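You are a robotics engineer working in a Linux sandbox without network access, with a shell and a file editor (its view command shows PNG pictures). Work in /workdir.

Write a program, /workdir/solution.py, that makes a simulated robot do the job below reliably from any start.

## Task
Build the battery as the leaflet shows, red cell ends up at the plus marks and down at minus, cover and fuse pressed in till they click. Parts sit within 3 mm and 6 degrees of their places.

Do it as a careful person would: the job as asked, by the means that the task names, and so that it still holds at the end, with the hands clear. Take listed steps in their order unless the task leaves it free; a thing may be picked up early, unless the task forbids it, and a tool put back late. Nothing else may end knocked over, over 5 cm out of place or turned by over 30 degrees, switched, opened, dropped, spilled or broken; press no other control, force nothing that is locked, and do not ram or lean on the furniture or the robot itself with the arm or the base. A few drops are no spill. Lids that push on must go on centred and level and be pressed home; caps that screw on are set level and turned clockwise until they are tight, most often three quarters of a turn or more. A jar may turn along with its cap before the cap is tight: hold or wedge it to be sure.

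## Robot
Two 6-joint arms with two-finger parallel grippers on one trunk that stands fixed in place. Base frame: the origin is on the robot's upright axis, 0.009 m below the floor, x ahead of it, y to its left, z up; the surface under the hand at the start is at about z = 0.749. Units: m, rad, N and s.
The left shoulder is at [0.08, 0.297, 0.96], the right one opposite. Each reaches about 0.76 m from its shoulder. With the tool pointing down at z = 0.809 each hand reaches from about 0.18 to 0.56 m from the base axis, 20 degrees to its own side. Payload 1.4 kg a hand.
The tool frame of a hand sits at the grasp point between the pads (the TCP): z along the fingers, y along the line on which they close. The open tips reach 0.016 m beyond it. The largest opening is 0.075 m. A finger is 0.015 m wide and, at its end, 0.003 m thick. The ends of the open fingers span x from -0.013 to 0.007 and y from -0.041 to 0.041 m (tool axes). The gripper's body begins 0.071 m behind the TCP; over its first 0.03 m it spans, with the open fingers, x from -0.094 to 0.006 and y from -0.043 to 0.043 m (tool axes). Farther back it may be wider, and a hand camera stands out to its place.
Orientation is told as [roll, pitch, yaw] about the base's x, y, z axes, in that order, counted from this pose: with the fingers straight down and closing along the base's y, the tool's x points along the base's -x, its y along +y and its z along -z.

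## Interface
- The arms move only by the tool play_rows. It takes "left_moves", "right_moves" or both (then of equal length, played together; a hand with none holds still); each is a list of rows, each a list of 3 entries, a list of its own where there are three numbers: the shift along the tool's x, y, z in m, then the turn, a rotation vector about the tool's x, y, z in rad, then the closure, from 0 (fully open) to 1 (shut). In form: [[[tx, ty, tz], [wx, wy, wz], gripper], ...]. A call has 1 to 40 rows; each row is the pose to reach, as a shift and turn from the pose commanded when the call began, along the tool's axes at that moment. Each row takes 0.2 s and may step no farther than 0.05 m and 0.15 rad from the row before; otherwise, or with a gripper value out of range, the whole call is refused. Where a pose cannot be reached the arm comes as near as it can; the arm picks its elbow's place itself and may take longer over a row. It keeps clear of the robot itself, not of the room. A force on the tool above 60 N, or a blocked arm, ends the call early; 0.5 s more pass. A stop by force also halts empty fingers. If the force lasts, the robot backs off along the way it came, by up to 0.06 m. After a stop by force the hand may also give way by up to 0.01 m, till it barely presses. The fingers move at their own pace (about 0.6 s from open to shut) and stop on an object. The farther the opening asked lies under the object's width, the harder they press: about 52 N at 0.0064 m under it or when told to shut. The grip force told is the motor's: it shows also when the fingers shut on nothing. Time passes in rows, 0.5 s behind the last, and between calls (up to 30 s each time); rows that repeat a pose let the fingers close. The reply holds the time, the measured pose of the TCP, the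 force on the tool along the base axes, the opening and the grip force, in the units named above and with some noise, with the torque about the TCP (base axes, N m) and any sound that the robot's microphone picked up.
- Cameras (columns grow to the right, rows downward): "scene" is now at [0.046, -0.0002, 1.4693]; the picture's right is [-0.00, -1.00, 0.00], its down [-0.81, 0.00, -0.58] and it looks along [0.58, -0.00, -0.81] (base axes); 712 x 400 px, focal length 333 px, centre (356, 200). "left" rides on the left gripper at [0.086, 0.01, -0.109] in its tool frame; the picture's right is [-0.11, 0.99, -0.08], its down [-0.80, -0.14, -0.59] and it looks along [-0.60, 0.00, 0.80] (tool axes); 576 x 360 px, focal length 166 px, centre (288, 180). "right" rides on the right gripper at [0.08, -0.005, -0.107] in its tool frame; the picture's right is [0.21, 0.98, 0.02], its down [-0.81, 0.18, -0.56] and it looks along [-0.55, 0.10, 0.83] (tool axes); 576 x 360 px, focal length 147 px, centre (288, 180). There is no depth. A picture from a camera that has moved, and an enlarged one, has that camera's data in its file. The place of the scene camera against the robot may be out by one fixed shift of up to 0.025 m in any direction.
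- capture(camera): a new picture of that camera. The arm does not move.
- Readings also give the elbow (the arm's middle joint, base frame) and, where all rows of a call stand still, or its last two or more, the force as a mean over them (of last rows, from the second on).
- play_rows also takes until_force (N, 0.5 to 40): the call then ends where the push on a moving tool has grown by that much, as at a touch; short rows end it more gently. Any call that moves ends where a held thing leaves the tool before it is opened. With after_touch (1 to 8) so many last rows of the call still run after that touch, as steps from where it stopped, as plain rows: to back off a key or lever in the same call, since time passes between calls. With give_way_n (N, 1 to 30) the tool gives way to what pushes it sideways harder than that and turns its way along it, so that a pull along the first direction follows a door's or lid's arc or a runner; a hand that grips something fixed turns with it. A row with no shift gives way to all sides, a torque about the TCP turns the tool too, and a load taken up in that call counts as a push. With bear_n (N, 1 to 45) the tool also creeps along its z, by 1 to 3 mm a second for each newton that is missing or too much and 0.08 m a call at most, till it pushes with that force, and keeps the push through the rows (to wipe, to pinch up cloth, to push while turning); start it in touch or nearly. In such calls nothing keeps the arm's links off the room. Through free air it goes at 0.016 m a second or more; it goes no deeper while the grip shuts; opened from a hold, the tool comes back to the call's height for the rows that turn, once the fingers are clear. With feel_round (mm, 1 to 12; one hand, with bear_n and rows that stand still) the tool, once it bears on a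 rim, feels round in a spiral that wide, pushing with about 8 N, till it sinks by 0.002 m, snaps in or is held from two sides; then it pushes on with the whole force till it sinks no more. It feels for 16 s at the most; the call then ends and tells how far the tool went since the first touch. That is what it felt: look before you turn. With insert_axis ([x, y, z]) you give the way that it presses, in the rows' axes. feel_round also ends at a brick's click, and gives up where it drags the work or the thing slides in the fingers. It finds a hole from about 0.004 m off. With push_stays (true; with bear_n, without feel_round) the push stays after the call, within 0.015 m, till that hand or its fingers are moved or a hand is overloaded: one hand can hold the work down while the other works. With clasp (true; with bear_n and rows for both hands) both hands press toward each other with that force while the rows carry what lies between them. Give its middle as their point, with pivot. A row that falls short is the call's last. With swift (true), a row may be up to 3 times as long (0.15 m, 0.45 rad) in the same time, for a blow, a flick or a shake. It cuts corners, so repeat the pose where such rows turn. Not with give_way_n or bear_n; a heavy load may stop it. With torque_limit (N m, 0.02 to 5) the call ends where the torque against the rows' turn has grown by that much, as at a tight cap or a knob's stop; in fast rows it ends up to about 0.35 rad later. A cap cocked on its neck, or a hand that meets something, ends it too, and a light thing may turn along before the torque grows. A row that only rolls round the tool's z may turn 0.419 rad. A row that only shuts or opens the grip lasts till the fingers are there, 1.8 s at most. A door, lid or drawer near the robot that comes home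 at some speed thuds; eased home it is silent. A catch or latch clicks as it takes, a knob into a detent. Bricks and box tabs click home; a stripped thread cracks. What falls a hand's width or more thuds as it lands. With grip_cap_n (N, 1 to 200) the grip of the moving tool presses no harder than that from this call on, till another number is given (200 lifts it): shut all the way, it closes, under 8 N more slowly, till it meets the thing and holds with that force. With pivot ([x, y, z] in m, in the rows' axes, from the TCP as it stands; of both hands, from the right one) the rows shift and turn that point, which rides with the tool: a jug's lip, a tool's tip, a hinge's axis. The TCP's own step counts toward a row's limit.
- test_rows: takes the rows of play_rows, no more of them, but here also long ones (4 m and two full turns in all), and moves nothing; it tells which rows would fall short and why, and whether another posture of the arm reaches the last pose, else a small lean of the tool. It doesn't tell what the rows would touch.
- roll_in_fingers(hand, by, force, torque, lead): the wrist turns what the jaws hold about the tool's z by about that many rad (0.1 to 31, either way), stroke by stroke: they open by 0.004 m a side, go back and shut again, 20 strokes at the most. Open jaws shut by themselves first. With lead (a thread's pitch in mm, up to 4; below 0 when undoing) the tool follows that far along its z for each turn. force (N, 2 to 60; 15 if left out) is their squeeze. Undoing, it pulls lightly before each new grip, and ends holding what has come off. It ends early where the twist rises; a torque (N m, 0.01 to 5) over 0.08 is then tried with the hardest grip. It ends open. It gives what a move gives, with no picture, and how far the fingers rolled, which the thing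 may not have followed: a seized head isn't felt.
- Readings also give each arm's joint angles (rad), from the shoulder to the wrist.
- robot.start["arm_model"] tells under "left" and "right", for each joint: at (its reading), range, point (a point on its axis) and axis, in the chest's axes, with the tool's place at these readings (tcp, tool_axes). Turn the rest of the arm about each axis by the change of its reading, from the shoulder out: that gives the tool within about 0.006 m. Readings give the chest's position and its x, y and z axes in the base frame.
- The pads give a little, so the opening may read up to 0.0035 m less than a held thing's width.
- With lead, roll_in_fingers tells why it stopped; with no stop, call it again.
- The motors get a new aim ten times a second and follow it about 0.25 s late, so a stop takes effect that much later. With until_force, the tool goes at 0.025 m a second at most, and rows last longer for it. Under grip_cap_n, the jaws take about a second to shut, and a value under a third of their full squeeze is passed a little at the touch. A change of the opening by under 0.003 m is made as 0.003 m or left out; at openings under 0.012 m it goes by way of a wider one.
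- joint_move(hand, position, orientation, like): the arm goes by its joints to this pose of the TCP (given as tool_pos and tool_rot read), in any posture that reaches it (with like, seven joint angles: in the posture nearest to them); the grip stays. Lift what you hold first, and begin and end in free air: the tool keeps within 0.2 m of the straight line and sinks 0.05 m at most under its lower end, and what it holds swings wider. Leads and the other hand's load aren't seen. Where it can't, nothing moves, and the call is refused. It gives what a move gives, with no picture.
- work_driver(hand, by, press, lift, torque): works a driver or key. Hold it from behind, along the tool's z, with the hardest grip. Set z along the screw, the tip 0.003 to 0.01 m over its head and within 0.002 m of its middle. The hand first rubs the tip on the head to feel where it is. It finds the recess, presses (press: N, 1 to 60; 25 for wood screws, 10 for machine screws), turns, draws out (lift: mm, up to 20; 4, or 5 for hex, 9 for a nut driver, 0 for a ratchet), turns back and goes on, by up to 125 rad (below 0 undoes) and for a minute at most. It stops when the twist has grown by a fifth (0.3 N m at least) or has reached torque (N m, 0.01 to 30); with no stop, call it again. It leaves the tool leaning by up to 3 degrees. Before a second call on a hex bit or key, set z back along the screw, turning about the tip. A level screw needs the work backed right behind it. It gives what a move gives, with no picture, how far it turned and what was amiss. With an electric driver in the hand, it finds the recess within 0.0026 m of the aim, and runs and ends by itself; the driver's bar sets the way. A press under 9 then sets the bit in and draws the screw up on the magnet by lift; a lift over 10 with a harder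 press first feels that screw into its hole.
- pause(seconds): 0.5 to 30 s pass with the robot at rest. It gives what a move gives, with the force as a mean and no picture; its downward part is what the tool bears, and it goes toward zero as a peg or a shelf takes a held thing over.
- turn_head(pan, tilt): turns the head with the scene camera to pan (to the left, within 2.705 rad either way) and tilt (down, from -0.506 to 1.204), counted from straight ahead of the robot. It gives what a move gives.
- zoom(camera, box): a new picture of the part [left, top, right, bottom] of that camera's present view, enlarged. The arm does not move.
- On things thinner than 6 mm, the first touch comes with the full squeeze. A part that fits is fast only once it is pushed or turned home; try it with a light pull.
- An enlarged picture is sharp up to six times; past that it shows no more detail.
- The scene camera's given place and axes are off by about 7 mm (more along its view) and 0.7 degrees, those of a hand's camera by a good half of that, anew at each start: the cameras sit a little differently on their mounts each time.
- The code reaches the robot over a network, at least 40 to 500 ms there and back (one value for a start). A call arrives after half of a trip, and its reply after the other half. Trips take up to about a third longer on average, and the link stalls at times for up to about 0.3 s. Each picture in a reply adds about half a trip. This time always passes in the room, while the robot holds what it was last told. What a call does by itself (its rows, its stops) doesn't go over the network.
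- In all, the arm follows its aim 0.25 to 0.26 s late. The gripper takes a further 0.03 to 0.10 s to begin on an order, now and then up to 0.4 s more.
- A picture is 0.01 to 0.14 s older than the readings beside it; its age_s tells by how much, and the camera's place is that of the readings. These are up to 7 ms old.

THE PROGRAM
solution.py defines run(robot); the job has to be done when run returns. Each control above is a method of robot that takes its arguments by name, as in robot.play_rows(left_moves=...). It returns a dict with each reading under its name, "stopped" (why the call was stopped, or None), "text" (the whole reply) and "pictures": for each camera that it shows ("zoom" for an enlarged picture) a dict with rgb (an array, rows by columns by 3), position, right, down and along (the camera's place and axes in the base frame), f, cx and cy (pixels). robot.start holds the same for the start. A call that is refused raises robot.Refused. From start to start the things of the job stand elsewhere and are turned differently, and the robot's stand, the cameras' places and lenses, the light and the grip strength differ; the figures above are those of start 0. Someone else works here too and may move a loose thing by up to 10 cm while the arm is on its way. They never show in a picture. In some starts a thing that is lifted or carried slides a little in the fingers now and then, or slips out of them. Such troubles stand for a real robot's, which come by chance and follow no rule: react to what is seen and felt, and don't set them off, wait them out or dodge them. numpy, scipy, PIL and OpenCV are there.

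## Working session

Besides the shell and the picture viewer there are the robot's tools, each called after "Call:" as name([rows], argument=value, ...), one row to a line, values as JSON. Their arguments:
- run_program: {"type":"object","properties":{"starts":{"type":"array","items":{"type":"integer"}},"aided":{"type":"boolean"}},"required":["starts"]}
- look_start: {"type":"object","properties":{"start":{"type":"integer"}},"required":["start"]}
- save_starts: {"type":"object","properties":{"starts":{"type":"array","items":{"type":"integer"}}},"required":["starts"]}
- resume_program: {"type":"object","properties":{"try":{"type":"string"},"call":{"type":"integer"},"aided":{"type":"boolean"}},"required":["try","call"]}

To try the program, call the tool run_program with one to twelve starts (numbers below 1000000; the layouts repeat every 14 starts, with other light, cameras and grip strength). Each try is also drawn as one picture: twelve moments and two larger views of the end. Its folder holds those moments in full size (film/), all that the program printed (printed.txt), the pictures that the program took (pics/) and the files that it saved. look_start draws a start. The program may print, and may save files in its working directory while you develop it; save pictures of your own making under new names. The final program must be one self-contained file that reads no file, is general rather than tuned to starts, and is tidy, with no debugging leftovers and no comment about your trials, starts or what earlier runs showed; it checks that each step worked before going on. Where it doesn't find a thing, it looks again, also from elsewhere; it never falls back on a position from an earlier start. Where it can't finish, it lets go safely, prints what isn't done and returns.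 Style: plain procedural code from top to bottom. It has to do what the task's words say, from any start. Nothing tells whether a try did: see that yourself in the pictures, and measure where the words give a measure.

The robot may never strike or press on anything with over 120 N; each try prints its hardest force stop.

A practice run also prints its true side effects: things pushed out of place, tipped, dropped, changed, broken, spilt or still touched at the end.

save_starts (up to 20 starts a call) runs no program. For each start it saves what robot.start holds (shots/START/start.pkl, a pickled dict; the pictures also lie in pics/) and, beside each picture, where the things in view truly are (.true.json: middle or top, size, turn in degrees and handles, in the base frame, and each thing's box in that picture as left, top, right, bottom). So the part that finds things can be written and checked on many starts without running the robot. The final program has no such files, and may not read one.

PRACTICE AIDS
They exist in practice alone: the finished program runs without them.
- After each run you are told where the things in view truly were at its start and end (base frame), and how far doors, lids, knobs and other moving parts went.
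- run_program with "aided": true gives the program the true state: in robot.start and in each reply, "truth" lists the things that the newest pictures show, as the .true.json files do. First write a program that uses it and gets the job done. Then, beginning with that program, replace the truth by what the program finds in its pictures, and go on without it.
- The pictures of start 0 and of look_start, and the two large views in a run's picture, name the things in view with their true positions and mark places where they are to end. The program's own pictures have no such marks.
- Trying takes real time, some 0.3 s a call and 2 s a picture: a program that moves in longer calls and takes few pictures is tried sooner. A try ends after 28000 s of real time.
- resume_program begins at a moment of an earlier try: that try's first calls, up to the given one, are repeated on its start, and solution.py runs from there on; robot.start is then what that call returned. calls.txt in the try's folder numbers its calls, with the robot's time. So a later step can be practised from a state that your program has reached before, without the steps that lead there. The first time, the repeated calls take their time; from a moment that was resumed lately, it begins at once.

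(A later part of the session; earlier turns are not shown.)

```bash
cd /workdir && wc -l src/* && cat src/8_handle.py
```

```text
   189 src/1_geometry.py
   194 src/2_motion.py
   185 src/3_vision.py
   221 src/4_calib.py
   183 src/5_shapes.py
   344 src/6_find.py
   250 src/7_plan.py
   381 src/8_handle.py
   265 src/9_job.py
  2212 total
# ---------------------------------------------------------------- taking and putting

FINGERTIPS = TIP + [[0, -0.01, 0], [0, 0.01, 0]]


def lifted(hand, pose, height):
    """Motor angles for the pose raised to this height, with the tool leaning outward as far as that needs."""
    axis = unit(np.cross(pose[0] - shoulder(hand), UP))
    tries = [motor_angles(hand, (np.r_[pose[0][:2], height], turn(lean * axis) @ pose[1])) for lean in np.arange(0, 0.8, 0.03)]
    return np.clip(next((q for q in tries if joint_margin(q) > 0), max(tries, key=joint_margin)), JOINT_LOW, JOINT_HIGH)


def route_to(hand, end, held=None):
    """Motor angles up from where the hand is, across above everything, and down to the end pose."""
    start, maps = true_pose(hand), height_maps(others(held))
    cloud = gripper_cloud(hand, 5 * round(200 * ARM[hand]["width"]))
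    if held:
        cloud = np.vstack([cloud, held["grip"][0] + part_cloud(held["kind"]) @ held["grip"][1].T])
    for height in np.arange(min(start[0][2], end[0][2], 0.99), 1.0, 0.01):
        across = np.linspace(*[lifted(hand, pose, max(height, pose[0][2])) for pose in (start, end)], 30)
        if not any(hand_crowding(maps, q, shifted(true_pose(hand, q), -0.018 * UP), cloud) for q in across):
            break
    up, down = [[lifted(hand, pose, z) for z in np.arange(pose[0][2], height, 0.015)] for pose in (start, end)]
    return up[1:] + list(across) + down[::-1]


def travel(robot, hand, end, held=None):
    return glide(robot, {hand: route_to(hand, end, held)}, 0.12 if held else 0.17)


def go_to_rest(robot, *hands):
    glide(robot, {hand: route_to(hand, rest_pose(hand)) for hand in hands}, 0.17)
    for hand in hands:
        ARM[hand]["local"] = np.zeros(6)


def refit(views, part, spread, holder=None, odds=None, reach=12):
    """Brings the part's pose and the arms' calibration into line with the pictures. Tells if the part is there."""
    before = part["pose"], {hand: arm["local"] for hand, arm in ARM.items()}
    from_hands = [view for view in views if view["camera"] in ARM]
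    for reaches in ((reach, 5, 4), (4, 3, 2, 2)):
        pose, corrections, met, missed = fit_part(views, part, spread, reaches, True, holder)
        for view in from_hands:
            correct_arm(view, corrections[view["camera"]])
        part["pose"] = compose(true_pose(holder), pose) if holder else pose
    dev_fit(views, part, before, met, missed, holder)  # DEV
    if met < max(15, (odds or (0.55 if part["kind"] == "cell" else 0.8)) * missed):
        part["pose"] = before[0]
        for view in from_hands:
            correct_arm(view, before[1][view["camera"]] - ARM[view["camera"]]["local"])
        return False
    if holder:
        part["grip"] = pose
    return True


def start_from_best(views, part, poses, spread):
    """Gives the part that one of the poses from which it fits the pictures best, and tells which it is."""
    scores = []
    for pose in poses:
        part["pose"] = pose
        met, missed = fit_part(views, part, spread, (14, 4, 3, 3), True)[2:]
        scores.append((met - missed) / (met + missed + 20))
    print("guesses", np.round(scores, 2))  # DEV
    part["pose"] = poses[np.argmax(scores)]
    return np.argmax(scores)


def close_views(robot, cameras, part, point, marks=()):
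    views = [look_at(robot, camera, point, 3.6 if part["kind"] == "fuse" else 2.2) for camera in cameras]
    for view in views:
        if view["camera"] in ARM:
            align_hand(view, marks)
    return views


def likeliest_grip(views, hand, part):
    """Tries all the ways in which the part may have slid and swung between the pads."""
    tool, pad = true_pose(hand), mid_pad(6)
    step, swing = (0.0005, 0.06) if part["kind"] == "fuse" else (0.001, 0.025)
    slides = step * np.array([(x, 0, z) for x in range(-14, 15) for z in range(-14, 15)])
    outlines, found = [], []
    for view in views:
        outline, seen = visible_outline(view, part)
        outline = outline[seen & in_picture(view, project(view, at(part["pose"], outline[:, :3])))]
        outlines += [(view, outline[::1 + len(outline) // 90])] * (len(outline) > 0)
    for angle in swing * np.arange(-12, 13):
        grip = compose((pad - ry(angle) @ pad, ry(angle)), part["grip"])
        scores = -np.linalg.norm(slides, axis=1) / step - abs(angle) / swing
        for view, outline in outlines:
            outline = placed(outline, compose(tool, grip))
            across = traced(view, outline)[2] * max(1, 0.8 * step * view["f"] / norm(view["pose"][0] - tool[0]))
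            scores += contrast(view, outline, project(view, outline[:, :3] + (slides @ tool[1].T)[:, None]), across).sum(1)
        found.append((scores.max(), shifted(grip, slides[scores.argmax()])))
    grip = max(found, key=lambda f: f[0])[1]
    print("slid", ((compose(grip, invert(part["grip"]))[0] + (grip[1] @ part["grip"][1].T - np.eye(3)) @ pad) * 1000).round(1), np.degrees(turn_vector(grip[1] @ part["grip"][1].T)[1]).round(1))  # DEV
    return grip


def measure_held(robot, hand, part, focus):
    """Measures how the part lies in the fingers. Tells if it was seen there."""
    part["pose"] = compose(true_pose(hand), part["grip"])
    views = close_views(robot, ("scene", OTHER[hand], hand), part, focus)
    part["pose"] = compose(true_pose(hand), part["grip"])
    part["pose"] = compose(true_pose(hand), likeliest_grip(views, hand, part))
    return refit(views, part, IN_FINGERS, hand, reach=5 if part["kind"] in ("cell", "fuse") else 20)


def holding(hand, hold):
    return -0.0045 < ARM[hand]["width"] - hold["width"] < 0.003


def height_left(hand, goal, points):
    return -shortfall(hand, goal, points)[0][:, 2].mean()


def swing_to(hand, goal, points):
    """Motor angles after the swing of the shoulder that brings the points to their height at the goal."""
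    miss, J = shortfall(hand, goal, points)
    return ARM[hand]["q"] + [0, miss[:, 2].mean() / J[:, 2, 1].mean(), 0, 0, 0, 0]


def take(robot, plan):
    """Picks the part up as planned. Tells if it is in the fingers."""
    hand, part, hold = plan["hand"], plan["part"], plan["grasp"]
    part["pose"] = pose = plan["from"]
    ARM[hand].update(opening=hold["opening"] / 1000, local=np.zeros(6))
    if not travel(robot, hand, shifted(compose(pose, hold["approach"]), 0.02 * UP)):
        return False
    middle, spread = middle_of(part), spread_of(part)
    views = close_views(robot, ("scene", hand), part, middle, KIT["loose"])
    reverse = compose((middle - rz(np.pi) @ middle, rz(np.pi)), pose)
    if part["kind"] == "fuse" and abs(pose[1][2, 2]) < 0.5 and start_from_best(views, part, [pose, reverse], spread):
        print("The fuse does not lie as it seemed to.")
        return False
    if not (refit(views, part, spread) or refit(views[1:], part, spread, odds=0.4 if KIT["failed"] else 1.2)):
        print("The", part["kind"], "is not where it was.")
        forget(part)
        KIT["near_views"] = views[1:]
        return False
    goal, room = compose(part["pose"], hold["pose"]), hold["opening"] / 1000 - hold["width"]
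    rise = 0.005 if room > 0.011 else 0.017
    above = [shifted(compose(part["pose"], hold[name]), rise * UP) for name in ("approach", "pose")]
    if not move(robot, hand, *above, speed=0.05) or height_left(hand, goal, FINGERTIPS) > rise + 0.009:
        print("The way to the", part["kind"], "is blocked.")
        return False
    trim(robot, hand, shifted(goal, (rise - 0.005) * UP), FINGERTIPS, np.clip(room / 10, 0.0005, 0.0014))
    glide(robot, {hand: [swing_to(hand, shifted(goal, max(rise - 0.008, 0) * UP), FINGERTIPS)]}, 0.02, False)
    if rise > 0.008:
        move(robot, hand, goal, speed=0.02, free=False)
    print("at grasp", (compose(invert(goal), true_pose(hand))[0] * 1000).round(1))  # DEV
    if norm(true_pose(hand)[0] - goal[0]) < 0.006:
        set_opening(robot, hand, 0.0)
        found, nominal = compose(invert(true_pose(hand)), part["pose"]), invert(hold["pose"])
        part["grip"] = np.where([1, 0, 1], found[0], nominal[0]), nominal[1]
        print("gripped", ARM[hand]["width"], round(hold["width"], 4), (compose(invert(goal), true_pose(hand))[0] * 1000).round(1))  # DEV
        if holding(hand, hold) and move(robot, hand, shifted(true_pose(hand), 0.022 * UP), speed=0.05, free=False) and holding(hand, hold):
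            return True
    print("The", part["kind"], "was not gripped.")
    let_go(robot, hand, hold["opening"])
    return False


def let_go(robot, hand, opening):
    """Stops pushing, opens the fingers to so many millimetres, higher up if they jam between things, and draws them back."""
    bear(robot, hand, 0)
    for attempt in range(4):
        if set_opening(robot, hand, opening / 1000) > opening / 1000 - 0.0015 or attempt == 3:
            break
        set_opening(robot, hand, 0.0)
        move(robot, hand, shifted(true_pose(hand), 0.004 * UP), speed=0.02, free=False)
    pose = backed(true_pose(hand))
    move(robot, hand, pose, shifted(pose, 0.02 * UP), speed=0.05, free=False)


def lowest_points(part, pose):
    """Points of the held part, in the tool's frame, that lead the way as it is lowered to the pose."""
    points = np.vstack(SOLIDS[part["kind"]])
    heights = points[:, 2] * np.sign(pose[1][2, 2])
    points = points[heights < heights.min() + 1]
    return at(part["grip"], points.mean(0, keepdims=True) if part["kind"] == "cell" else points[np.argsort(points @ [0.1, 1, 0.1])[[0, -1]]])


def tool_for(part, pose):
    """The tool's pose that has the held part at this pose."""
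    return compose(pose, invert(part["grip"]))


def carry(robot, plan, pose):
    """Brings the held part to this pose. Tells if it is still in the fingers."""
    hand, part = plan["hand"], plan["part"]
    ARM[hand]["local"] = ARM[hand]["local"] / 2
    return travel(robot, hand, tool_for(part, pose), part) and holding(hand, plan["grasp"])


def put_down(robot, plan):
    """Sets the held part on a free place."""
    hand, part = plan["hand"], plan["part"]
    if carry(robot, plan, shifted(plan["to"], 0.02 * UP)):
        measure_held(robot, hand, part, middle_of(dict(part, pose=plan["to"])) + 0.02 * UP)
        goal = tool_for(part, plan["to"])
        move(robot, hand, shifted(goal, 0.012 * UP), shifted(goal, (plan["drop"] or -0.005) * UP), speed=0.03, free=False)
    let_go(robot, hand, plan["grasp"]["opening"])
    part.update(pose=plan["to"], propped=False)


def put_aside(robot, plan):
    """Sets the held part on the best free place for this grasp, or else back where it was."""
    part, key = plan["part"], (plan["hand"], plan["number"])
    maps = height_maps(others(part))
    tables = [stand(maps, part["kind"], pose, [(0, 0)]) for pose in spare_poses(maps, part)]
    ways = [table[key] for table in tables if key in table] or [(0, plan["from"])]
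    put_down(robot, dict(plan, to=min(ways, key=lambda way: way[0])[1], drop=0))


def watch(robot, hand, point):
    """Brings the hand's camera near to the point, from its own side."""
    R = rest_pose(hand)[1]
    ARM[hand]["opening"] = 0.0
    travel(robot, hand, (point + [-0.07, 0.27 * SIDE[hand], 0.11] - R @ ARM[hand]["mount"][0], R))


def lower_in(robot, plan, goal, points):
    """Lowers the held part from the mouth of its seat step by step, rubbing it round if it sticks. Tells if it is in far enough.

    Where the fingers have no room to follow it all the way, they end clear above its neighbours.
    """
    hand, (_, entry, _, enough) = plan["hand"], np.multiply(SEATS[plan["part"]["kind"]], KIT["scale"])
    held_deeper = compose(plan["to"], plan["grasp"]["pose"])[0][2] - goal[0][2]
    end = min(plan["drop"] + held_deeper + 0.0025, enough - 0.002) if plan["drop"] > 0.004 else -0.004
    left, stuck, forces = height_left(hand, goal, points), False, [3, 6]
    while left > min(enough, max(end, plan["drop"]) + 0.003) and holding(hand, plan["grasp"]):
        if stuck and (not forces or left > entry + 0.006) or norm(shortfall(hand, goal, points)[0].mean(0)[:2]) > 0.008:
            return left < enough
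        if stuck:
            bear(robot, hand, forces.pop(0), points.mean(0), 1.5)
        else:
            step = 0.01 if left > entry - 0.004 else 0.025
            move(robot, hand, shifted(goal, max(left - step, end) * UP), speed=0.03, free=False)
        left, stuck = height_left(hand, goal, points), height_left(hand, goal, points) > max(left - 0.004, end + 0.003)
        print("lowered", len(forces), (shortfall(hand, goal, points)[0].mean(0) * 1000).round(1), round(end, 4))  # DEV
    if left < end - 0.0015 and end > 0:
        glide(robot, {hand: [swing_to(hand, shifted(goal, end * UP), points)]}, 0.02, False)
        print("raised", (shortfall(hand, goal, points)[0].mean(0) * 1000).round(1))  # DEV
    return left < enough


def wedge_in(robot, plan, points):
    """Works the lower blade of the held fuse into the slot, then draws the other in after it. Tells if the cameras show them there."""
    hand, part, seat = plan["hand"], plan["part"], seat_pose("fuse", None)
    away = unit((seat[0] - shoulder(hand)) * [1, 1, 0])
    for force, draw in ((3, 0), (6, 0), (9, 0), (7, 2.5), (0, 0)):
        bear(robot, hand, force, points.mean(0), aside=force / 3 * away - draw * seat[1][:, 1])
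        print("wedging", (shortfall(hand, tool_for(part, plan["to"]), points)[0].mean(0) * 1000).round(1), ARM[hand]["force"])  # DEV
    seen = measure_held(robot, hand, part, seat[0] + 0.007 * UP)
    u, v, z = within(seat, part["pose"][0])
    print("wedged", seen, np.round([u, v, z], 1), np.degrees(np.arcsin(part["pose"][1][:, 2] @ seat[1]))[:2].round(1))  # DEV
    return seen and abs(u) < 1.2 and abs(v) < 3.5 and z < SEATS["fuse"][3]


def insert(robot, plan):
    """Brings the held part over its seat and puts it in. Tells if it went in."""
    hand, part, seat = plan["hand"], plan["part"], plan["to"]
    _, entry, clear, _ = np.multiply(SEATS[part["kind"]], KIT["scale"])
    focus, fine = seat[0] + entry * UP, part["kind"] == "fuse"
    if not carry(robot, plan, shifted(seat, (clear + 0.018) * UP)):
        return False
    if fine:
        watch(robot, OTHER[hand], focus)
    for attempt in range(3):
        if not holding(hand, plan["grasp"]) or not measure_held(robot, hand, part, focus):
            return False
        goal, points = tool_for(part, seat), lowest_points(part, seat)
        rises = np.linspace(max(height_left(hand, goal, points), entry + 0.012), entry + 0.006, 6)
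        if not glide(robot, {hand: [lifted(hand, goal, goal[0][2] + z) for z in rises]}, 0.05) or not holding(hand, plan["grasp"]):
            return False
        for _ in range(3 if fine or attempt else 1):
            measure_held(robot, hand, part, focus)
            goal, points = tool_for(part, seat), lowest_points(part, seat)
            if not trim(robot, hand, shifted(goal, entry * UP), points, 0.0005):
                break
        if height_left(hand, goal, points) < entry + 0.014:
            glide(robot, {hand: [swing_to(hand, shifted(goal, (entry - 0.003) * UP), points)]}, 0.02, False)
            print("entering", (shortfall(hand, shifted(goal, entry * UP), points)[0].mean(0) * 1000).round(1))  # DEV
            if wedge_in(robot, plan, points) if fine else lower_in(robot, plan, goal, points):
                return True
        clear_of_it = shifted(true_pose(hand), (0.014 + max(entry - height_left(hand, goal, points), 0)) * UP)
        if move(robot, hand, clear_of_it, speed=0.04, free=False) and true_pose(hand)[0][2] < clear_of_it[0][2] - 0.01:
            return True    # it holds against a light pull
        print("The", part["kind"], "did not go in.")
    return False


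def touch(robot, hand, R, part, spread):
    """Sets the fingertips on the part's top. Gives the tool's pose there, or None if it didn't get there."""
    ARM[hand]["local"] = np.zeros(6)
    if not travel(robot, hand, (top_of(part) + 0.02 * UP - R @ TIP, R)):
        return None
    refit(close_views(robot, ("scene", hand), part, top_of(part), [part]), part, spread)
    goal = top_of(part) - R @ TIP, R
    move(robot, hand, shifted(goal, 0.006 * UP), speed=0.04)
    trim(robot, hand, goal, TIP[None], 0.0007)
    glide(robot, {hand: [swing_to(hand, shifted(goal, -0.002 * UP), TIP[None])]}, 0.02, False)
    return goal


def press_home(robot, part, most):
    """Presses on the part's top with the fingers a little apart, harder and harder till a little past its click."""
    maps, opening, ways = height_maps(others(None)), 9, []
    for hand, lean, bearing in itertools.product(SIDE, (0, 2, 4, 7, 10, 15, 20), range(-90, 91, 15) if part["kind"] == "cell" else [0]):
        R = KIT["board"][1] @ tool_axes(*np.radians([bearing, lean]))
        ways.append((pose_cost(maps, hand, (top_of(part) + 0.005 * UP - R @ TIP, R), opening, 0.003) + lean / 2, hand, R))
    cost, hand, R = min(ways, key=lambda way: way[0])
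    ARM[hand]["opening"] = opening / 1000
    clicks, goal = KIT["clicks"], cost < np.inf and touch(robot, hand, R, part, STANDING_PROUD)
    if goal:
        leeway = (0.0045, 0.007) + np.abs(top_of(part) - part["pose"][0])[:2]
        for force in range(5, most + 1, 5):
            if force > most or not bear(robot, hand, force) or np.any(np.abs(shortfall(hand, goal, TIP[None])[0][0, :2]) > leeway):
                break
            if KIT["clicks"] > clicks:
                most = min(most, force + 10)
            print("press", force, (shortfall(hand, goal, TIP[None])[0][0] * 1000).round(1), ARM[hand]["force"], ARM[hand]["width"])  # DEV
        print("pressed", force, KIT["clicks"] - clicks, R[2, 2])  # DEV
        let_go(robot, hand, opening)
    go_to_rest(robot, hand)


def drag(robot, part, hand, R, shift):
    """Bears lightly on the part with the shut fingers and draws it along."""
    ARM[hand]["opening"] = 0.0
    goal = touch(robot, hand, R, part, spread_of(part))
    if goal and bear(robot, hand, 3):
        push = strain(hand, 1.5 * unit(shift) - 3 * UP)
        glide(robot, {hand: [q + push for q in straight(hand, [goal, shifted(goal, shift)])]}, 0.02, False)
    let_go(robot, hand, 0)
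    go_to_rest(robot, hand)
    forget(part)


def drag_board(robot, goal):
    """Leads the held board to the goal and past it by as much as the wrists give, pushing harder while it lags."""
    past = shifted(goal, 0.005 * unit(goal[0] - KIT["board"][0]))
    starts = {hand: true_pose(hand) for hand in SIDE}
    ends = {hand: compose(past, compose(invert(KIT["board"]), starts[hand])) for hand in SIDE}
    forces = {hand: 2 * unit(ends[hand][0] - starts[hand][0]) for hand in SIDE}
    steps = 1 + int(max(norm(ends[hand][0] - starts[hand][0]) for hand in SIDE) / 0.02)
    for step in range(1, steps + 9):
        poses = {hand: between(starts[hand], ends[hand], min(step / steps, 1)) for hand in SIDE}
        aims = {hand: motor_angles(hand, poses[hand]) - ARM[hand]["sag"] + strain(hand, forces[hand]) for hand in SIDE}
        ran = play(robot, {hand: list(np.linspace(ARM[hand]["aim"], aims[hand], 5)[1:]) for hand in SIDE})
        lags = {hand: (poses[hand][0] - true_pose(hand)[0]) * [1, 1, 0] for hand in SIDE}
        print("slide", *[(d * 1000).round(1)[:2] for d in lags.values()], *[f.round(1)[:2] for f in forces.values()])  # DEV
        forces = {hand: forces[hand] + 80 * lags[hand] for hand in SIDE}
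        if not ran or max(map(norm, forces.values())) > 14 or (step >= steps and max(map(norm, lags.values())) < 0.005):
            break
    put_board(shifted(goal, sum(true_pose(hand)[0] - ends[hand][0] for hand in SIDE) * [0.5, 0.5, 0]))
    play(robot, {hand: list(np.linspace(arm["aim"], arm["q"] - arm["sag"], 5)) for hand, arm in ARM.items()})


def slide_board(robot, goal):
    """Takes the board by both handles and slides it to the goal."""
    maps, grips = height_maps(others(None)), {}
    for hand, side in SIDE.items():
        holds = [grasp((u, side * HANDLE_V, HANDLE_TOP - 4), R, mid_pad(8), 8)["pose"] for u in (-30, 0, 30) for R in leaning(0, range(0, 45, 5))]
        costs = [pose_cost(maps, hand, compose(KIT["board"], hold), 26) + (0 if reachable(hand, compose(goal, hold)) else np.inf) for hold in holds]
        if min(costs) == np.inf:
            return False
        grips[hand] = compose(KIT["board"], holds[np.argmin(costs)])
        ARM[hand].update(opening=0.026, local=np.zeros(6))
    arrived = (glide(robot, {hand: route_to(hand, shifted(grips[hand], 0.04 * UP)) for hand in SIDE}, 0.17)
               and glide(robot, {hand: straight(hand, [grips[hand]]) for hand in SIDE}, 0.05))
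    if arrived and all(0.003 < set_opening(robot, hand, 0.0) < 0.012 for hand in SIDE):
        drag_board(robot, goal)
    for hand in SIDE:
        set_opening(robot, hand, 0.026)
    glide(robot, {hand: straight(hand, [shifted(true_pose(hand), 0.045 * UP)]) for hand in SIDE}, 0.05, False)
    go_to_rest(robot, *SIDE)
    return find_board(robot)
```

```bash
cd /workdir && cat src/9_job.py
```

```text
# ---------------------------------------------------------------- the job

WORKING_DISTANCE = 0.38
CLICKING = ("cover", "fuse")
HOME = 1.8    # a part that stands less than so many millimetres over its seat is home


def build_order(robot):
    """The leaflet's steps as (kind, seat on the board): back row, then front row, each with its plus marks first."""
    view, redness = look_at(robot, "scene", at(KIT["board"], (LABEL_U, 0, 0))), []
    for u, v in POCKETS:
        r, g, _ = np.median(sample(view["image"], project(view, at(KIT["board"], circle(LABEL_U + u, v, 0.7, 7)[None, :, :3])))[0], axis=0)
        redness.append((r - g) / (r + g + 1))
    plus = [(k % 2 == 1) == (np.median(redness[1::2]) > np.median(redness[::2])) for k in range(len(POCKETS))]
    order = sorted(range(len(POCKETS)), key=lambda k: (-POCKETS[k][0], not plus[k]))
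    return ([("cell", ((*POCKETS[k], SEATS["cell"][0]), FLAT if plus[k] else UPSIDE_DOWN)) for k in order]
            + [(kind, ((0, 0, SEATS[kind][0]), FLAT)) for kind in ("spacer", "contact board", "cover", "fuse")])


def seat_pose(kind, seat):
    if kind == "fuse":
        cover = built("cover")[0]["pose"]
        return at(cover, (0, 0, SOCKET_TOP - SEATS[kind][1])), rz(heading(cover[1][:, 0]))
    return at(KIT["board"], seat[0]), KIT["board"][1] @ seat[1]


def look_from_elsewhere(robot):
    """Seeks the missing parts all over the table, and with the hands' cameras behind what hides them from the head."""
    take_stock(robot, wide=True)
    for hand, side in SIDE.items():
        if any(map(missing, SOLIDS)):
            ARM[hand]["opening"] = FULL_OPENING
            travel(robot, hand, (at(KIT["board"], (70, -40 * side, 200)), tool_axes(-1.3 * side, 0.5)))
            views = [look(robot, hand, at(KIT["board"], corners((-60, v - 90, 0), (170, v + 90, 0)))) for v in (0, 170 * side)]
            align_hand(views[0])
            seek_missing([dict(view, pose=views[0]["pose"]) for view in views], ())
            go_to_rest(robot, hand)


def look_closer(robot, part):
    """Has the part found afresh, with a near picture from a hand."""
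    middle = middle_of(part)
    hand = "left" if middle[1] > 0 else "right"
    watch(robot, hand, np.r_[middle[:2], KIT["board"][0][2] + 0.1])
    KIT["near_views"] = close_views(robot, [hand], part, middle)
    go_to_rest(robot, hand)
    forget(part)


def candidates(kind, pose):
    """The loose parts for a seat of this pose; those that have the wrong end up only if there are no others."""
    parts = [part for part in KIT["loose"] if part["kind"] == kind]
    return [part for part in parts if part["pose"][1][2, 2] * pose[1][2, 2] > -0.5] or parts * (not missing(kind))


def loose_on_battery():
    return next((part for part in KIT["loose"] if over_battery(middle_of(part), 5)), None)


def plan_step(kind, seat):
    """The next pick and place for this step. What lies loose on the battery is taken first."""
    pose = seat_pose(kind, seat)
    parts, stray = candidates(kind, pose), loose_on_battery()
    if stray and not any(part is stray for part in parts):
        return plan_move(stray, None, True)
    if kind == "fuse":
        pose = at(pose, FUSE_LEANING[0]), pose[1] @ FUSE_LEANING[1]
    drops = {"cell": [(0, 0), (0.006, 0.3), (0.012, 0.6)], "fuse": [(0.004, 0), (0.0052, 1)]}.get(kind, [(0, 0), (0.003, 1)])
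    goal = stand(height_maps(others(stray)), kind, pose, drops, SEATS[kind][1] * KIT["scale"] + 0.015)
    for regrasp in (False, True):
        plans = list(filter(None, [plan_move(part, goal, regrasp) for part in ([stray] if stray else parts)]))
        if any(plan["cost"] < 9 for plan in plans):
            break
    return min(plans, key=lambda plan: plan["cost"], default=None)


def carry_out(robot, plan):
    """One pick and place, from rest to rest. Tells if the part was left at its seat."""
    hand, part, at_seat = plan["hand"], plan["part"], False
    print("PLAN", part["kind"], hand, round(plan["cost"], 1), plan["last"], plan["drop"], plan["number"], round(plan["grasp"]["width"], 3), within(KIT["board"], plan["from"][0]).round(), within(KIT["board"], plan["to"][0]).round())  # DEV
    worked = take(robot, plan)
    if worked and not plan["last"]:
        put_down(robot, plan)
    elif worked:
        worked = insert(robot, plan)
        if part["kind"] == "fuse":
            go_to_rest(robot, OTHER[hand])
        at_seat = worked or not holding(hand, plan["grasp"])
        if at_seat:
            print("let go", worked, ARM[hand]["width"])  # DEV
            let_go(robot, hand, plan["grasp"]["opening"])
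        else:
            put_aside(robot, plan)
    if not worked:
        KIT["failed"].append((part["kind"], hand, plan["number"]))
    go_to_rest(robot, hand)
    return at_seat


def make_room(robot, part):
    """Where the fingers don't fit round a part, puts its neighbour aside or draws it into the open. Tells if there was a way."""
    now, alone = [len(stand(height_maps(parts), part["kind"], part["pose"], [(0, 0)])) for parts in (others(part), KIT["built"])]
    nearest = sorted(KIT["loose"], key=lambda other: norm(middle_of(other) - middle_of(part)))
    plan = plan_move(nearest[1], None, True) if alone > now else None
    if plan:
        carry_out(robot, plan)
        return True
    way = plan_drag(part)
    print("DRAG", way and (way[0], way[2]))  # DEV
    if way:
        drag(robot, part, *way)
    return bool(way)


def height_over_seat(robot, part, seat):
    """How high (mm) the part stands over its seat; None if it isn't there, and infinite if it is askew."""
    (entry, enough), fuse = SEATS[part["kind"]][1::2], part["kind"] == "fuse"
    part["pose"] = seat
    views = close_views(robot, ("scene", *SIDE), part, middle_of(part))
    if not refit(views, part, STANDING_PROUD, odds=1.3):
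        poses = [shifted(seat, rise * KIT["scale"] * UP) for rise in np.linspace(0, entry, 4 + int(entry / 12))]
        start_from_best(views, part, poses + fuse * [(poses[2][0], seat[1] @ rx(lean)) for lean in (-0.45, 0.45)], ASKEW)
        if not refit(views, part, ASKEW):
            return None
    off, axis = within(seat, part["pose"][0]), part["pose"][1][:, 2] @ seat[1]
    print("SEATED", part["kind"], off.round(1), np.degrees(np.arcsin(axis[:2])).round(1))  # DEV
    upright = np.all(np.abs(axis[:2]) < ((0.25, 0.6) if fuse else 0.06))
    return (part["pose"][0] - seat[0])[2] / KIT["scale"] if upright and norm(off[:2]) < 2.7 + fuse and abs(off[2]) < enough + 1.5 else np.inf


def settle(robot, part, seat):
    """Checks the loose part in its seat and presses it home where that is needed. If it is home, it counts as built."""
    clicking = part["kind"] in CLICKING
    for presses in range(4):
        height = height_over_seat(robot, part, seat)
        if height is None or height == np.inf:
            break
        if height < HOME and (not clicking or KIT["clicks"] or presses == 3):
            forget(part)
            KIT["built"].append(dict(part, seat=seat, silent=clicking and not KIT["clicks"]))
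            KIT.update(failed=[], clicks=0)
            return True
        if presses < 3:
            press_home(robot, part, (55 if clicking else 15) + 15 * min(presses, 1))
    print("The", part["kind"], "is not in its seat.")
    part["propped"] = True
    if height is None:
        forget(part)
    return False


def top_came_loose(robot):
    """Spacer and contact board only lie on the cells. If the upper one has left its seat, it counts as loose again."""
    if not KIT["built"] or KIT["built"][-1]["kind"] not in ON_RAILS:
        return False
    part = KIT["built"].pop()
    height = height_over_seat(robot, part, part["seat"])
    loose = height is None or height >= HOME
    KIT["loose" if loose else "built"].append(part)
    return loose


def start_up(robot):
    """Finds the kit board and calibrates by it. Tells if that worked."""
    renew_aims(robot)
    glide(robot, {hand: [rest_angles(hand)] for hand in SIDE})
    for pan, tilt in ((-0.1, 1.0), (0.2, 0.9), (-0.4, 0.9), (0.0, 1.15)):
        robot.turn_head(pan=pan, tilt=tilt)
        KIT["camera"] = camera_pose(robot.capture(camera="scene")["pictures"]["scene"])
        views = find_board(robot) and survey(robot, False)
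        if views:
            seek_missing(views, (), SEARCH_ORDER[:3])
            sight_fingers(robot)
            return sight_board(robot) or (find_board(robot) and sight_board(robot))
    return False


def clear_the_way(robot, goal):
    """Puts on the board the loose parts that it would run into on its way to the goal."""
    for _ in range(5):
        take_stock(robot)
        reach = within(KIT["board"], goal[0])[0]
        strays = [part for part in KIT["loose"] if not on_board(middle_of(part))
                  and np.all(np.abs(within(KIT["board"], middle_of(part))[:2] - (reach / 2, 0)) < (175 + abs(reach) / 2, 315))]
        plan = next(filter(None, (plan_move(part, None, True) for part in strays)), None)
        if plan is None:
            return
        carry_out(robot, plan)


def move_board(robot, goal):
    """Slides the board to the goal. Tells if it is there."""
    for _ in range(3):
        clear_the_way(robot, goal)
        slide_board(robot, goal)
        print("BOARD", ((KIT["board"][0] - goal[0]) * 1000).round(1), np.degrees(turn_vector(KIT["board"][1] @ goal[1].T)).round(1))  # DEV
        if norm((KIT["board"][0] - goal[0])[:2]) < 0.012:
            return True
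    return False


def try_step(robot, kind, seat):
    """One move toward having a part of this kind in this seat. Tells if there was any to make."""
    if not take_stock(robot):
        return False
    pose = seat_pose(kind, seat)
    if kind != "cell" and missing(kind):    # it may be in its seat, which the search leaves out
        KIT["loose"].append({"kind": kind, "pose": pose})
    for part in KIT["loose"]:
        if part["kind"] == kind and norm(part["pose"][0] - pose[0]) < 0.006 and part["pose"][1][:, 2] @ pose[1][:, 2] > 0.8:
            if settle(robot, part, pose):
                return True
    if not (missing(kind) or loose_on_battery()) and top_came_loose(robot):
        return True
    plan = plan_step(kind, seat)
    if not plan:
        for part in candidates(kind, pose)[:1]:
            look_closer(robot, part)
        look_from_elsewhere(robot)
        plan = plan_step(kind, seat)
    if not plan:
        return any(make_room(robot, part) for part in candidates(kind, pose))
    if carry_out(robot, plan):
        settle(robot, plan["part"], pose)
    return True


def build(robot):
    """Takes the leaflet's steps in turn, as far as they can be done. Gives those that are left."""
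    steps, done, tries = build_order(robot), len(KIT["built"]), 0
    while len(KIT["built"]) < len(steps) and tries < 12:
        dev_save(len(KIT["built"]))  # DEV
        tries += 1 if try_step(robot, *steps[len(KIT["built"])]) else 5
        if len(KIT["built"]) > done:
            done, tries = len(KIT["built"]), 0
    return steps[len(KIT["built"]):]


def do_job(robot):
    """Gives a list of what is not done."""
    if not start_up(robot):
        return ["the kit board was not found, and nothing is built"]
    KIT["home"] = home = KIT["board"]
    dev_save("start")  # DEV
    move_board(robot, shifted(home, home[1][:, 0] * (WORKING_DISTANCE - home[0][0])))
    sight_board(robot)
    KIT["clicks"] = 0
    left = [kind for kind, _ in build(robot)]
    faults = [f"{left.count(kind)} x {kind} to be built in" for kind in SOLIDS if kind in left]
    faults += ["no click was heard from the " + part["kind"] for part in KIT["built"] if part["silent"]]
    dev_save("built")  # DEV
    if not move_board(robot, home):
        faults.append("the kit board is not quite back in its place")
    return faults


def run(robot):
    set_up(robot)
    try:
        faults = do_job(robot)
    except robot.Refused as refusal:
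        faults = [f"only {len(KIT['built'])} parts are built in, since the robot refused a call ({refusal})"]
        for hand, arm in ARM.items():
            let_go(robot, hand, min(arm["width"] + 0.014, FULL_OPENING) * 1000)
    print("Not done: " + "; ".join(faults) + "." if faults else "The battery is built.")
```

```bash
cd /workdir && cat src/1_geometry.py src/2_motion.py
```

```text
"""Builds the e-bike battery of the leaflet: ten cells, spacer, contact board, cover and fuse.

The kit board is drawn into easy reach by its handles and pushed back at the end. Its printed label
serves to calibrate the cameras and the arms. Every part is measured before it is taken, again in the
fingers, and once more in its place.

Shapes of the kit are given in its own millimetres and scaled by what is measured; all else is in
metres and radians in the base frame. A pose is a pair (position, rotation matrix).
"""
import functools
import itertools

import cv2
import numpy as np
from scipy.optimize import least_squares
from scipy.spatial import ConvexHull
from scipy.spatial.distance import cdist
from scipy.spatial.transform import Rotation

# ---------------------------------------------------------------- the robot

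SIDE = {"left": 1.0, "right": -1.0}
OTHER = {"left": "right", "right": "left"}
UP = np.array([0.0, 0.0, 1.0])
DOWN = np.diag([-1.0, 1.0, -1.0])
UPPER_ARM, FOREARM, WRIST, CRANK = 0.264, 0.2523, 0.074, 0.2402
WRIST_IN_TOOL = np.array([-0.044, 0.0, -0.1663])
JOINT_LOW = np.array([-2.5, -1.5, 0.6, -1.48, -1.45, -1.98])
JOINT_HIGH = np.array([2.5, 2.0, 2.9, 1.48, 1.45, 1.98])
JOINT_STIFFNESS = np.array([80.0, 80.0, 80.0, 10.0, 10.0, 10.0])
JOINT_DROOP = np.array([0, 0.0015, 0.0038, 0, 0, 0])
JOINT_GIVE = np.array([0, 0.0006, 0.002, 0.009, 0.016, 0])
FULL_OPENING = 0.075
WORK_HEIGHT = 0.757    # roughly; the hands' cameras measure it
TIP = np.array([0.0, 0.0, 0.017])

ARM = {}    # for each hand: its aim, its readings and its calibration
KIT = {}    # the board's pose and scale, the scene camera, and what is known of the parts


# ---------------------------------------------------------------- geometry

def rx(a):
    c, s = np.cos(a), np.sin(a)
    return np.array([[1, 0, 0], [0, c, -s], [0, s, c]])


def ry(a):
    c, s = np.cos(a), np.sin(a)
    return np.array([[c, 0, s], [0, 1, 0], [-s, 0, c]])


def rz(a):
    c, s = np.cos(a), np.sin(a)
    return np.array([[c, -s, 0], [s, c, 0], [0, 0, 1]])


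def turn(vector):
    return cv2.Rodrigues(np.array(vector, float))[0]


def turn_vector(R):
    return Rotation.from_matrix(R).as_rotvec()


def norm(v):
    return float(np.linalg.norm(v))


def unit(v):
    return np.asarray(v, float) / max(norm(v), 1e-12)


def heading(v):
    return np.arctan2(v[1], v[0])


def compose(a, b):
    return a[0] + a[1] @ b[0], a[1] @ b[1]


def invert(a):
    return -a[1].T @ a[0], a[1].T


def shifted(pose, by):
    return pose[0] + by, pose[1]


def between(a, b, t):
    return a[0] + t * (b[0] - a[0]), a[1] @ turn(t * turn_vector(a[1].T @ b[1]))


def tool_axes(bearing, lean=0.0, roll=0.0):
    """Fingers down, leaning so that they point toward the bearing, and rolled about their own line."""
    return rz(bearing) @ ry(-lean) @ rz(roll) @ DOWN


def shoulder(hand):
    return np.array([0.06, 0.3 * SIDE[hand], 0.96])


def forward(hand, q):
    a, b, c = q[1], q[1] + q[2] - CRANK, q[1] + q[2] + q[3]
    out = 0.02 + UPPER_ARM * np.sin(a) + FOREARM * np.sin(b) + WRIST * np.sin(c)
    up = UPPER_ARM * np.cos(a) + FOREARM * np.cos(b) + WRIST * np.cos(c)
    R = rz(q[0]) @ ry(c) @ rx(q[4]) @ rz(q[5])
    return shoulder(hand) + rz(q[0]) @ [out, 0, up] - R @ WRIST_IN_TOOL, R


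def inverse(hand, pose):
    """Joint angles for a pose; beyond the reach they come out with a straight elbow."""
    w = pose[0] + pose[1] @ WRIST_IN_TOOL - shoulder(hand)
    bearing = heading(w)
    M = rz(-bearing) @ pose[1]
    c = np.arctan2(M[0, 2], M[2, 2]) % (2 * np.pi)
    M = ry(-c) @ M
    out, up = np.hypot(w[0], w[1]) - 0.02 - WRIST * np.sin(c), w[2] - WRIST * np.cos(c)
    bend = np.arccos(np.clip((out ** 2 + up ** 2 - UPPER_ARM ** 2 - FOREARM ** 2) / (2 * UPPER_ARM * FOREARM), -1, 1))
    a = np.arctan2(out, up) - np.arctan2(FOREARM * np.sin(bend), UPPER_ARM + FOREARM * np.cos(bend))
    return np.array([bearing, a, bend + CRANK, c - a - bend - CRANK,
                     np.arctan2(-M[1, 2], M[2, 2]), np.arctan2(-M[0, 1], M[0, 0])])


def joint_margin(q):
    return min((q - JOINT_LOW).min(), (JOINT_HIGH - q).min())


def jacobian(hand, q, point=(0, 0, 0)):
    """Shift of a point given in the tool frame, and turn of the tool, for each joint (6 x 6)."""
    p, R = forward(hand, q)
    columns = []
    for d in np.eye(6) * 1e-5:
        p1, R1 = forward(hand, q + d)
        W = R1 @ R.T
        columns.append(np.r_[p1 - p + (R1 - R) @ point, W[2, 1], W[0, 2], W[1, 0]] / 1e-5)
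    return np.array(columns).T


def weight_torques(q):
    c = q[1] + q[2] + q[3]
    hand = 0.5 * (ry(c) @ rx(q[4]))[:, 2]
    pitch = 0.96 * np.sin(c) + hand[0]
    elbow = pitch + 4.9 * np.sin(q[1] + q[2] - CRANK)
    return np.array([0, elbow + 8.2 * np.sin(q[1]), elbow, pitch, -hand[1] * np.cos(c), 0])


def joint_error(q, errors):
    """How far the links lie from the motors' readings: the errors of the zeros, and the give under weight."""
    return errors[:6] + JOINT_DROOP + JOINT_GIVE * weight_torques(q)


def reading_shift(q, errors):
    """The readings make up for most of the shift that the wrist's zeros cause, though less as the elbow straightens."""
    shift = errors[6:9] + [0.004 + 0.228 * errors[3], 0.16 * errors[4], -0.041 * errors[3]]
    return shift / (1 + (20 * shift @ rz(q[0])[:, 0] / max(q[2] - CRANK, 0.3)) ** 2)


def stooped(hand, pose, way=1):
    """The pose with the tilt of the arm's mount added, or taken off."""
    return compose((0.96 * UP, turn((0.0026 * SIDE[hand] * way, -0.014 * way, 0))), shifted(pose, -0.96 * UP))


def link_pose(hand, q, errors):
    links = inverse(hand, shifted(forward(hand, q), reading_shift(q, errors))) + joint_error(q, errors)
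    return stooped(hand, forward(hand, links))


def true_pose(hand, q=None):
    """Where the tool is at these readings of the motors, or at the present ones."""
    arm = ARM[hand]
    return link_pose(hand, (arm["q"] if q is None else q) + arm["local"], arm["errors"])


def motor_angles(hand, pose):
    errors = ARM[hand]["errors"]
    q = inverse(hand, stooped(hand, pose, -1))
    if q[2] < CRANK + 0.01:
        return q
    pose = forward(hand, q - joint_error(q - errors[:6], errors))
    for _ in range(2):
        q = inverse(hand, shifted(pose, -reading_shift(q, errors)))
    return q - ARM[hand]["local"]


def reachable(hand, pose):
    return joint_margin(motor_angles(hand, pose)) > 0


# ---------------------------------------------------------------- moving

def take_readings(reply):
    KIT["clicks"] += any(sound in str(reply.get("heard")) for sound in ("click", "snap"))
    for hand, arm in ARM.items():
        R = Rotation.from_euler("xyz", reply[hand + "_tool_rot"]).as_matrix() @ DOWN
        arm["q"] = inverse(hand, (np.array(reply[hand + "_tool_pos"]), R))
        arm["width"] = reply[hand + "_width"]
        arm["force"] = np.array(reply[hand + "_wrist_force"])  # DEV


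def set_up(robot):
    KIT.clear()
    KIT.update(scale=0.001, f=robot.start["pictures"]["scene"]["f"], board=(WORK_HEIGHT * UP, np.eye(3)),
               loose=[], built=[], failed=[], clicks=0)
    for hand in SIDE:
        model, picture = robot.start["arm_model"][hand], robot.start["pictures"][hand]
        pose = np.add(model["tcp"], robot.start["chest position"]), Rotation.from_matrix(model["tool_axes"]).as_matrix().T
        ARM[hand] = {"aim": inverse(hand, pose), "opening": FULL_OPENING, "f": picture["f"],
                     "mount": compose(invert(pose), camera_pose(picture)), "errors": np.zeros(15),
                     "local": np.zeros(6), "moves": np.zeros(6), "tips": [], "sightings": [],
                     "lag": np.array([0.006, 0.003, 0.0175, 0.02, 0.018, 0.0145]),
                     "sag": np.array([0, 0.004, 0.003, 0, 0, 0])}
    take_readings(robot.start)


def joint_lag(hand, q):
    """How far friction keeps each joint behind its aim."""
    return ARM[hand]["lag"] + [0, 0.0027 * abs(weight_torques(q)[1]), 0, 0, 0, 0]


def renew_aims(robot):
    """Gives each arm an absolute aim, from which the relative rows can be counted. Any stop resets both."""
    for hand, arm in ARM.items():
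        arm["aim"] = arm["q"]
        for rise in (0.0, 0.01, 0.03):
            p, R = shifted(forward(hand, np.clip(arm["q"], JOINT_LOW - 0.04, JOINT_HIGH + 0.04)), rise * UP)
            try:
                take_readings(robot.joint_move(hand=hand, position=p.tolist(),
                                               orientation=Rotation.from_matrix(R @ DOWN).as_euler("xyz").tolist()))
            except robot.Refused:
                continue
            arm["aim"] = inverse(hand, (p, R))
            break


def play(robot, aims):
    """Plays a list of joint aims for one or both hands. Tells if they ran to their end."""
    poses = {hand: [forward(hand, ARM[hand]["aim"])] for hand in aims}
    for row in zip(*aims.values()):
        ends = {hand: (poses[hand][-1], forward(hand, np.clip(q, JOINT_LOW - [0, 0, 0.15, 0.045, 0.07, 0.07], JOINT_HIGH + 0.045)))
                for hand, q in zip(aims, row)}
        n = 1 + int(max(max(norm(b[0] - a[0]) / 0.049, norm(turn_vector(a[1].T @ b[1])) / 0.148) for a, b in ends.values()))
        for hand, (a, b) in ends.items():
            poses[hand] += [between(a, b, (i + 1) / n) for i in range(n)]
    for first in range(0, len(next(iter(poses.values()))) - 1, 40):
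        moves = {}
        for hand, path in poses.items():
            closure = float(np.clip(1 - ARM[hand]["opening"] / FULL_OPENING, 0, 1))
            part = path[first + 1:first + 41]
            steps = [compose(invert(path[first]), pose) for pose in part]
            moves[hand + "_moves"] = [[p.tolist(), turn_vector(R).tolist(), closure] for p, R in steps]
            ARM[hand]["aim"] = inverse(hand, part[-1])
        try:
            reply = robot.play_rows(**moves)
            take_readings(reply)
        except robot.Refused as refusal:
            reply = {"stopped": str(refusal) or "refused"}
        if reply["stopped"] or "out of reach" in reply["text"]:
            print("A move was stopped:", reply["stopped"] or "out of reach")
            renew_aims(robot)
            return False
    return True


def lead_friction(hand, path):
    """Aims that make the joints follow the path in spite of their friction, and each joint's last way."""
    arm = ARM[hand]
    path = np.array(path)
    ways, aims = np.zeros_like(path), path.copy()
    for j, least in enumerate((0.0015, 0.004, 0.004, 0.003, 0.003, 0.003)):
        way, mark = 0.0, path[0, j]
        for k in range(1, len(path)):
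            if way * (path[k, j] - mark) > 0:
                mark = path[k, j]
            else:
                ahead = path[k:, j] - mark
                far = ahead[np.abs(ahead) > least]
                if len(far) and np.sign(far[0]) != way and np.abs(ahead[:2]).max() > least:
                    way = np.sign(far[0])
                    aims[k, j] = mark + way * max(abs(ahead[0]), min(1.5 * (way * ahead).max(), 3 * least))
            ways[k, j] = way
    ways[0] = ways[1]
    aims = [q + way * joint_lag(hand, q) - arm["sag"] for q, way in zip([*aims, path[-1]], [*ways, ways[-1]])]
    return aims + aims[-1:], ways[-1]


def glide(robot, routes, speed=0.2, free=True):
    """Takes one or both hands smoothly along lists of motor angles. In free air the friction is learnt."""
    routes = {hand: np.array([ARM[hand]["q"], *route]) for hand, route in routes.items()}
    lengths = {}
    for hand, route in routes.items():
        poses = [forward(hand, q) for q in route]
        lengths[hand] = np.cumsum([0] + [max(norm(b[0] - a[0]), 0.33 * norm(turn_vector(a[1].T @ b[1])), 1e-6)
                                         for a, b in zip(poses, poses[1:])])
    n = 1 + int(max(s[-1] for s in lengths.values()) / (0.2 * speed))
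    pace = np.ones(n) if n < 2 else np.r_[0.5, np.ones(n - 1), 0.6, 0.25]
    share = np.r_[0, np.cumsum(pace) / pace.sum()]
    aims, ways, paths = {}, {}, {}
    for hand, route in routes.items():
        paths[hand] = np.array([np.interp(share * lengths[hand][-1], lengths[hand], column) for column in route.T]).T
        aims[hand], ways[hand] = lead_friction(hand, paths[hand])
    if not play(robot, aims):
        return False
    for hand, path in paths.items():
        arm = ARM[hand]
        ran = free & (np.abs(path[-1] - path[max(0, len(path) - 5)]) > 0.02)
        error = np.clip(arm["q"] - path[-1], -0.012, 0.012) * ran * np.maximum(0.07, 1 / (arm["moves"] + 3))
        arm["lag"] -= error * ways[hand]
        arm["sag"] += error * [0.3, 1, 1, 0.7, 0.3, 0.3]
        arm["moves"] += ran
        print("glide", hand, ((arm["q"] - path[-1]) * 1000).round(), ((forward(hand, arm["q"])[0] - forward(hand, path[-1])[0]) * 1000).round(1), ways[hand], arm["force"], arm["width"])  # DEV
    return True


def straight(hand, poses):
    """Motor angles along straight lines from the present pose through the given ones."""
    route = []
    for a, b in zip([true_pose(hand), *poses], poses):
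        n = 1 + int(max(norm(b[0] - a[0]) / 0.02, norm(turn_vector(a[1].T @ b[1])) / 0.15))
        route += [np.clip(motor_angles(hand, between(a, b, (i + 1) / n)), JOINT_LOW, JOINT_HIGH) for i in range(n)]
    return route


def move(robot, hand, *poses, speed=0.1, free=True):
    return glide(robot, {hand: straight(hand, poses)}, speed, free)


def set_opening(robot, hand, opening):
    ARM[hand]["opening"] = opening
    play(robot, {hand: [ARM[hand]["aim"]] * 3})
    return ARM[hand]["width"]


def rest_pose(hand):
    """Beside the board, with the hand's camera looking over it from under the fingers."""
    return np.array([0.31, 0.44 * SIDE[hand], 0.99]), tool_axes(-0.65 * SIDE[hand], 0.62)


def rest_angles(hand):
    return motor_angles(hand, rest_pose(hand))


def shortfall(hand, goal, points):
    """What points of the tool lack of their places at the goal, and how each joint moves them."""
    p, R = true_pose(hand)
    return goal[0] - p + points @ (goal[1] - R).T, np.array([jacobian(hand, ARM[hand]["q"], point)[:3] for point in points])


def trim(robot, hand, goal, points, tolerance):
    """Turns the wrist till a swing of the shoulder alone would bring the points to the goal. Tells if any turn was needed.

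    Small moves of all joints at once are not precise; the wrist's alone are.
    """
    for attempt in range(7):
        miss, J = shortfall(hand, goal, points)
        swing = J[:, :2, 1] / J[:, 2, 1].mean()
        miss = (miss[:, :2] - swing * miss[:, 2].mean()).ravel() / np.sqrt(len(points))
        J = (J[:, :2, 3:] - swing[..., None] * J[:, 2, 3:].mean(0)).reshape(-1, 3) / np.sqrt(len(points))
        step = np.linalg.solve(J.T @ J + np.diag([1e-4, 1e-4, 2e-4]), J.T @ miss)
        step = np.sign(step) * np.maximum(np.abs(step), 0.0031) * (np.abs(step) * np.linalg.norm(J, axis=0) > 0.5 * tolerance)
        print("trim", hand, round(norm(miss) * 1000, 2), (step * 1000).round(1), (ARM[hand]["q"] * 1000).round(1))  # DEV
        if norm(miss) < tolerance * (1 + 0.1 * attempt) or not step.any():
            break
        if not play(robot, {hand: lead_friction(hand, [ARM[hand]["q"], ARM[hand]["q"] + np.r_[0, 0, 0, step]])[0]}):
            break
    return attempt > 0


def strain(hand, force, point=TIP):
    """How far the joints' aims must lie ahead for the point of the tool to push with this force."""
    return jacobian(hand, inverse(hand, true_pose(hand)), point)[:3].T @ force / JOINT_STIFFNESS


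def bear(robot, hand, force, point=TIP, rub=0.0, aside=0.0):
    """Pushes down with so many newtons; if asked, also rubbing round with a sideways force, or with a steady one."""
    arm = ARM[hand]
    aim = arm["q"] - arm["sag"] + strain(hand, aside - force * UP, point)
    aims = list(np.linspace(arm["aim"], aim, 5)[1:])
    if rub:
        aims += [aim + rub * min(1, (20 - k) / 6) * (strain(hand, rz(k)[:, 0], point) + [0, 0, 0, 0, 0, 0.02 * np.sin(0.6 * k)]) for k in range(21)]
    return play(robot, {hand: aims})
```

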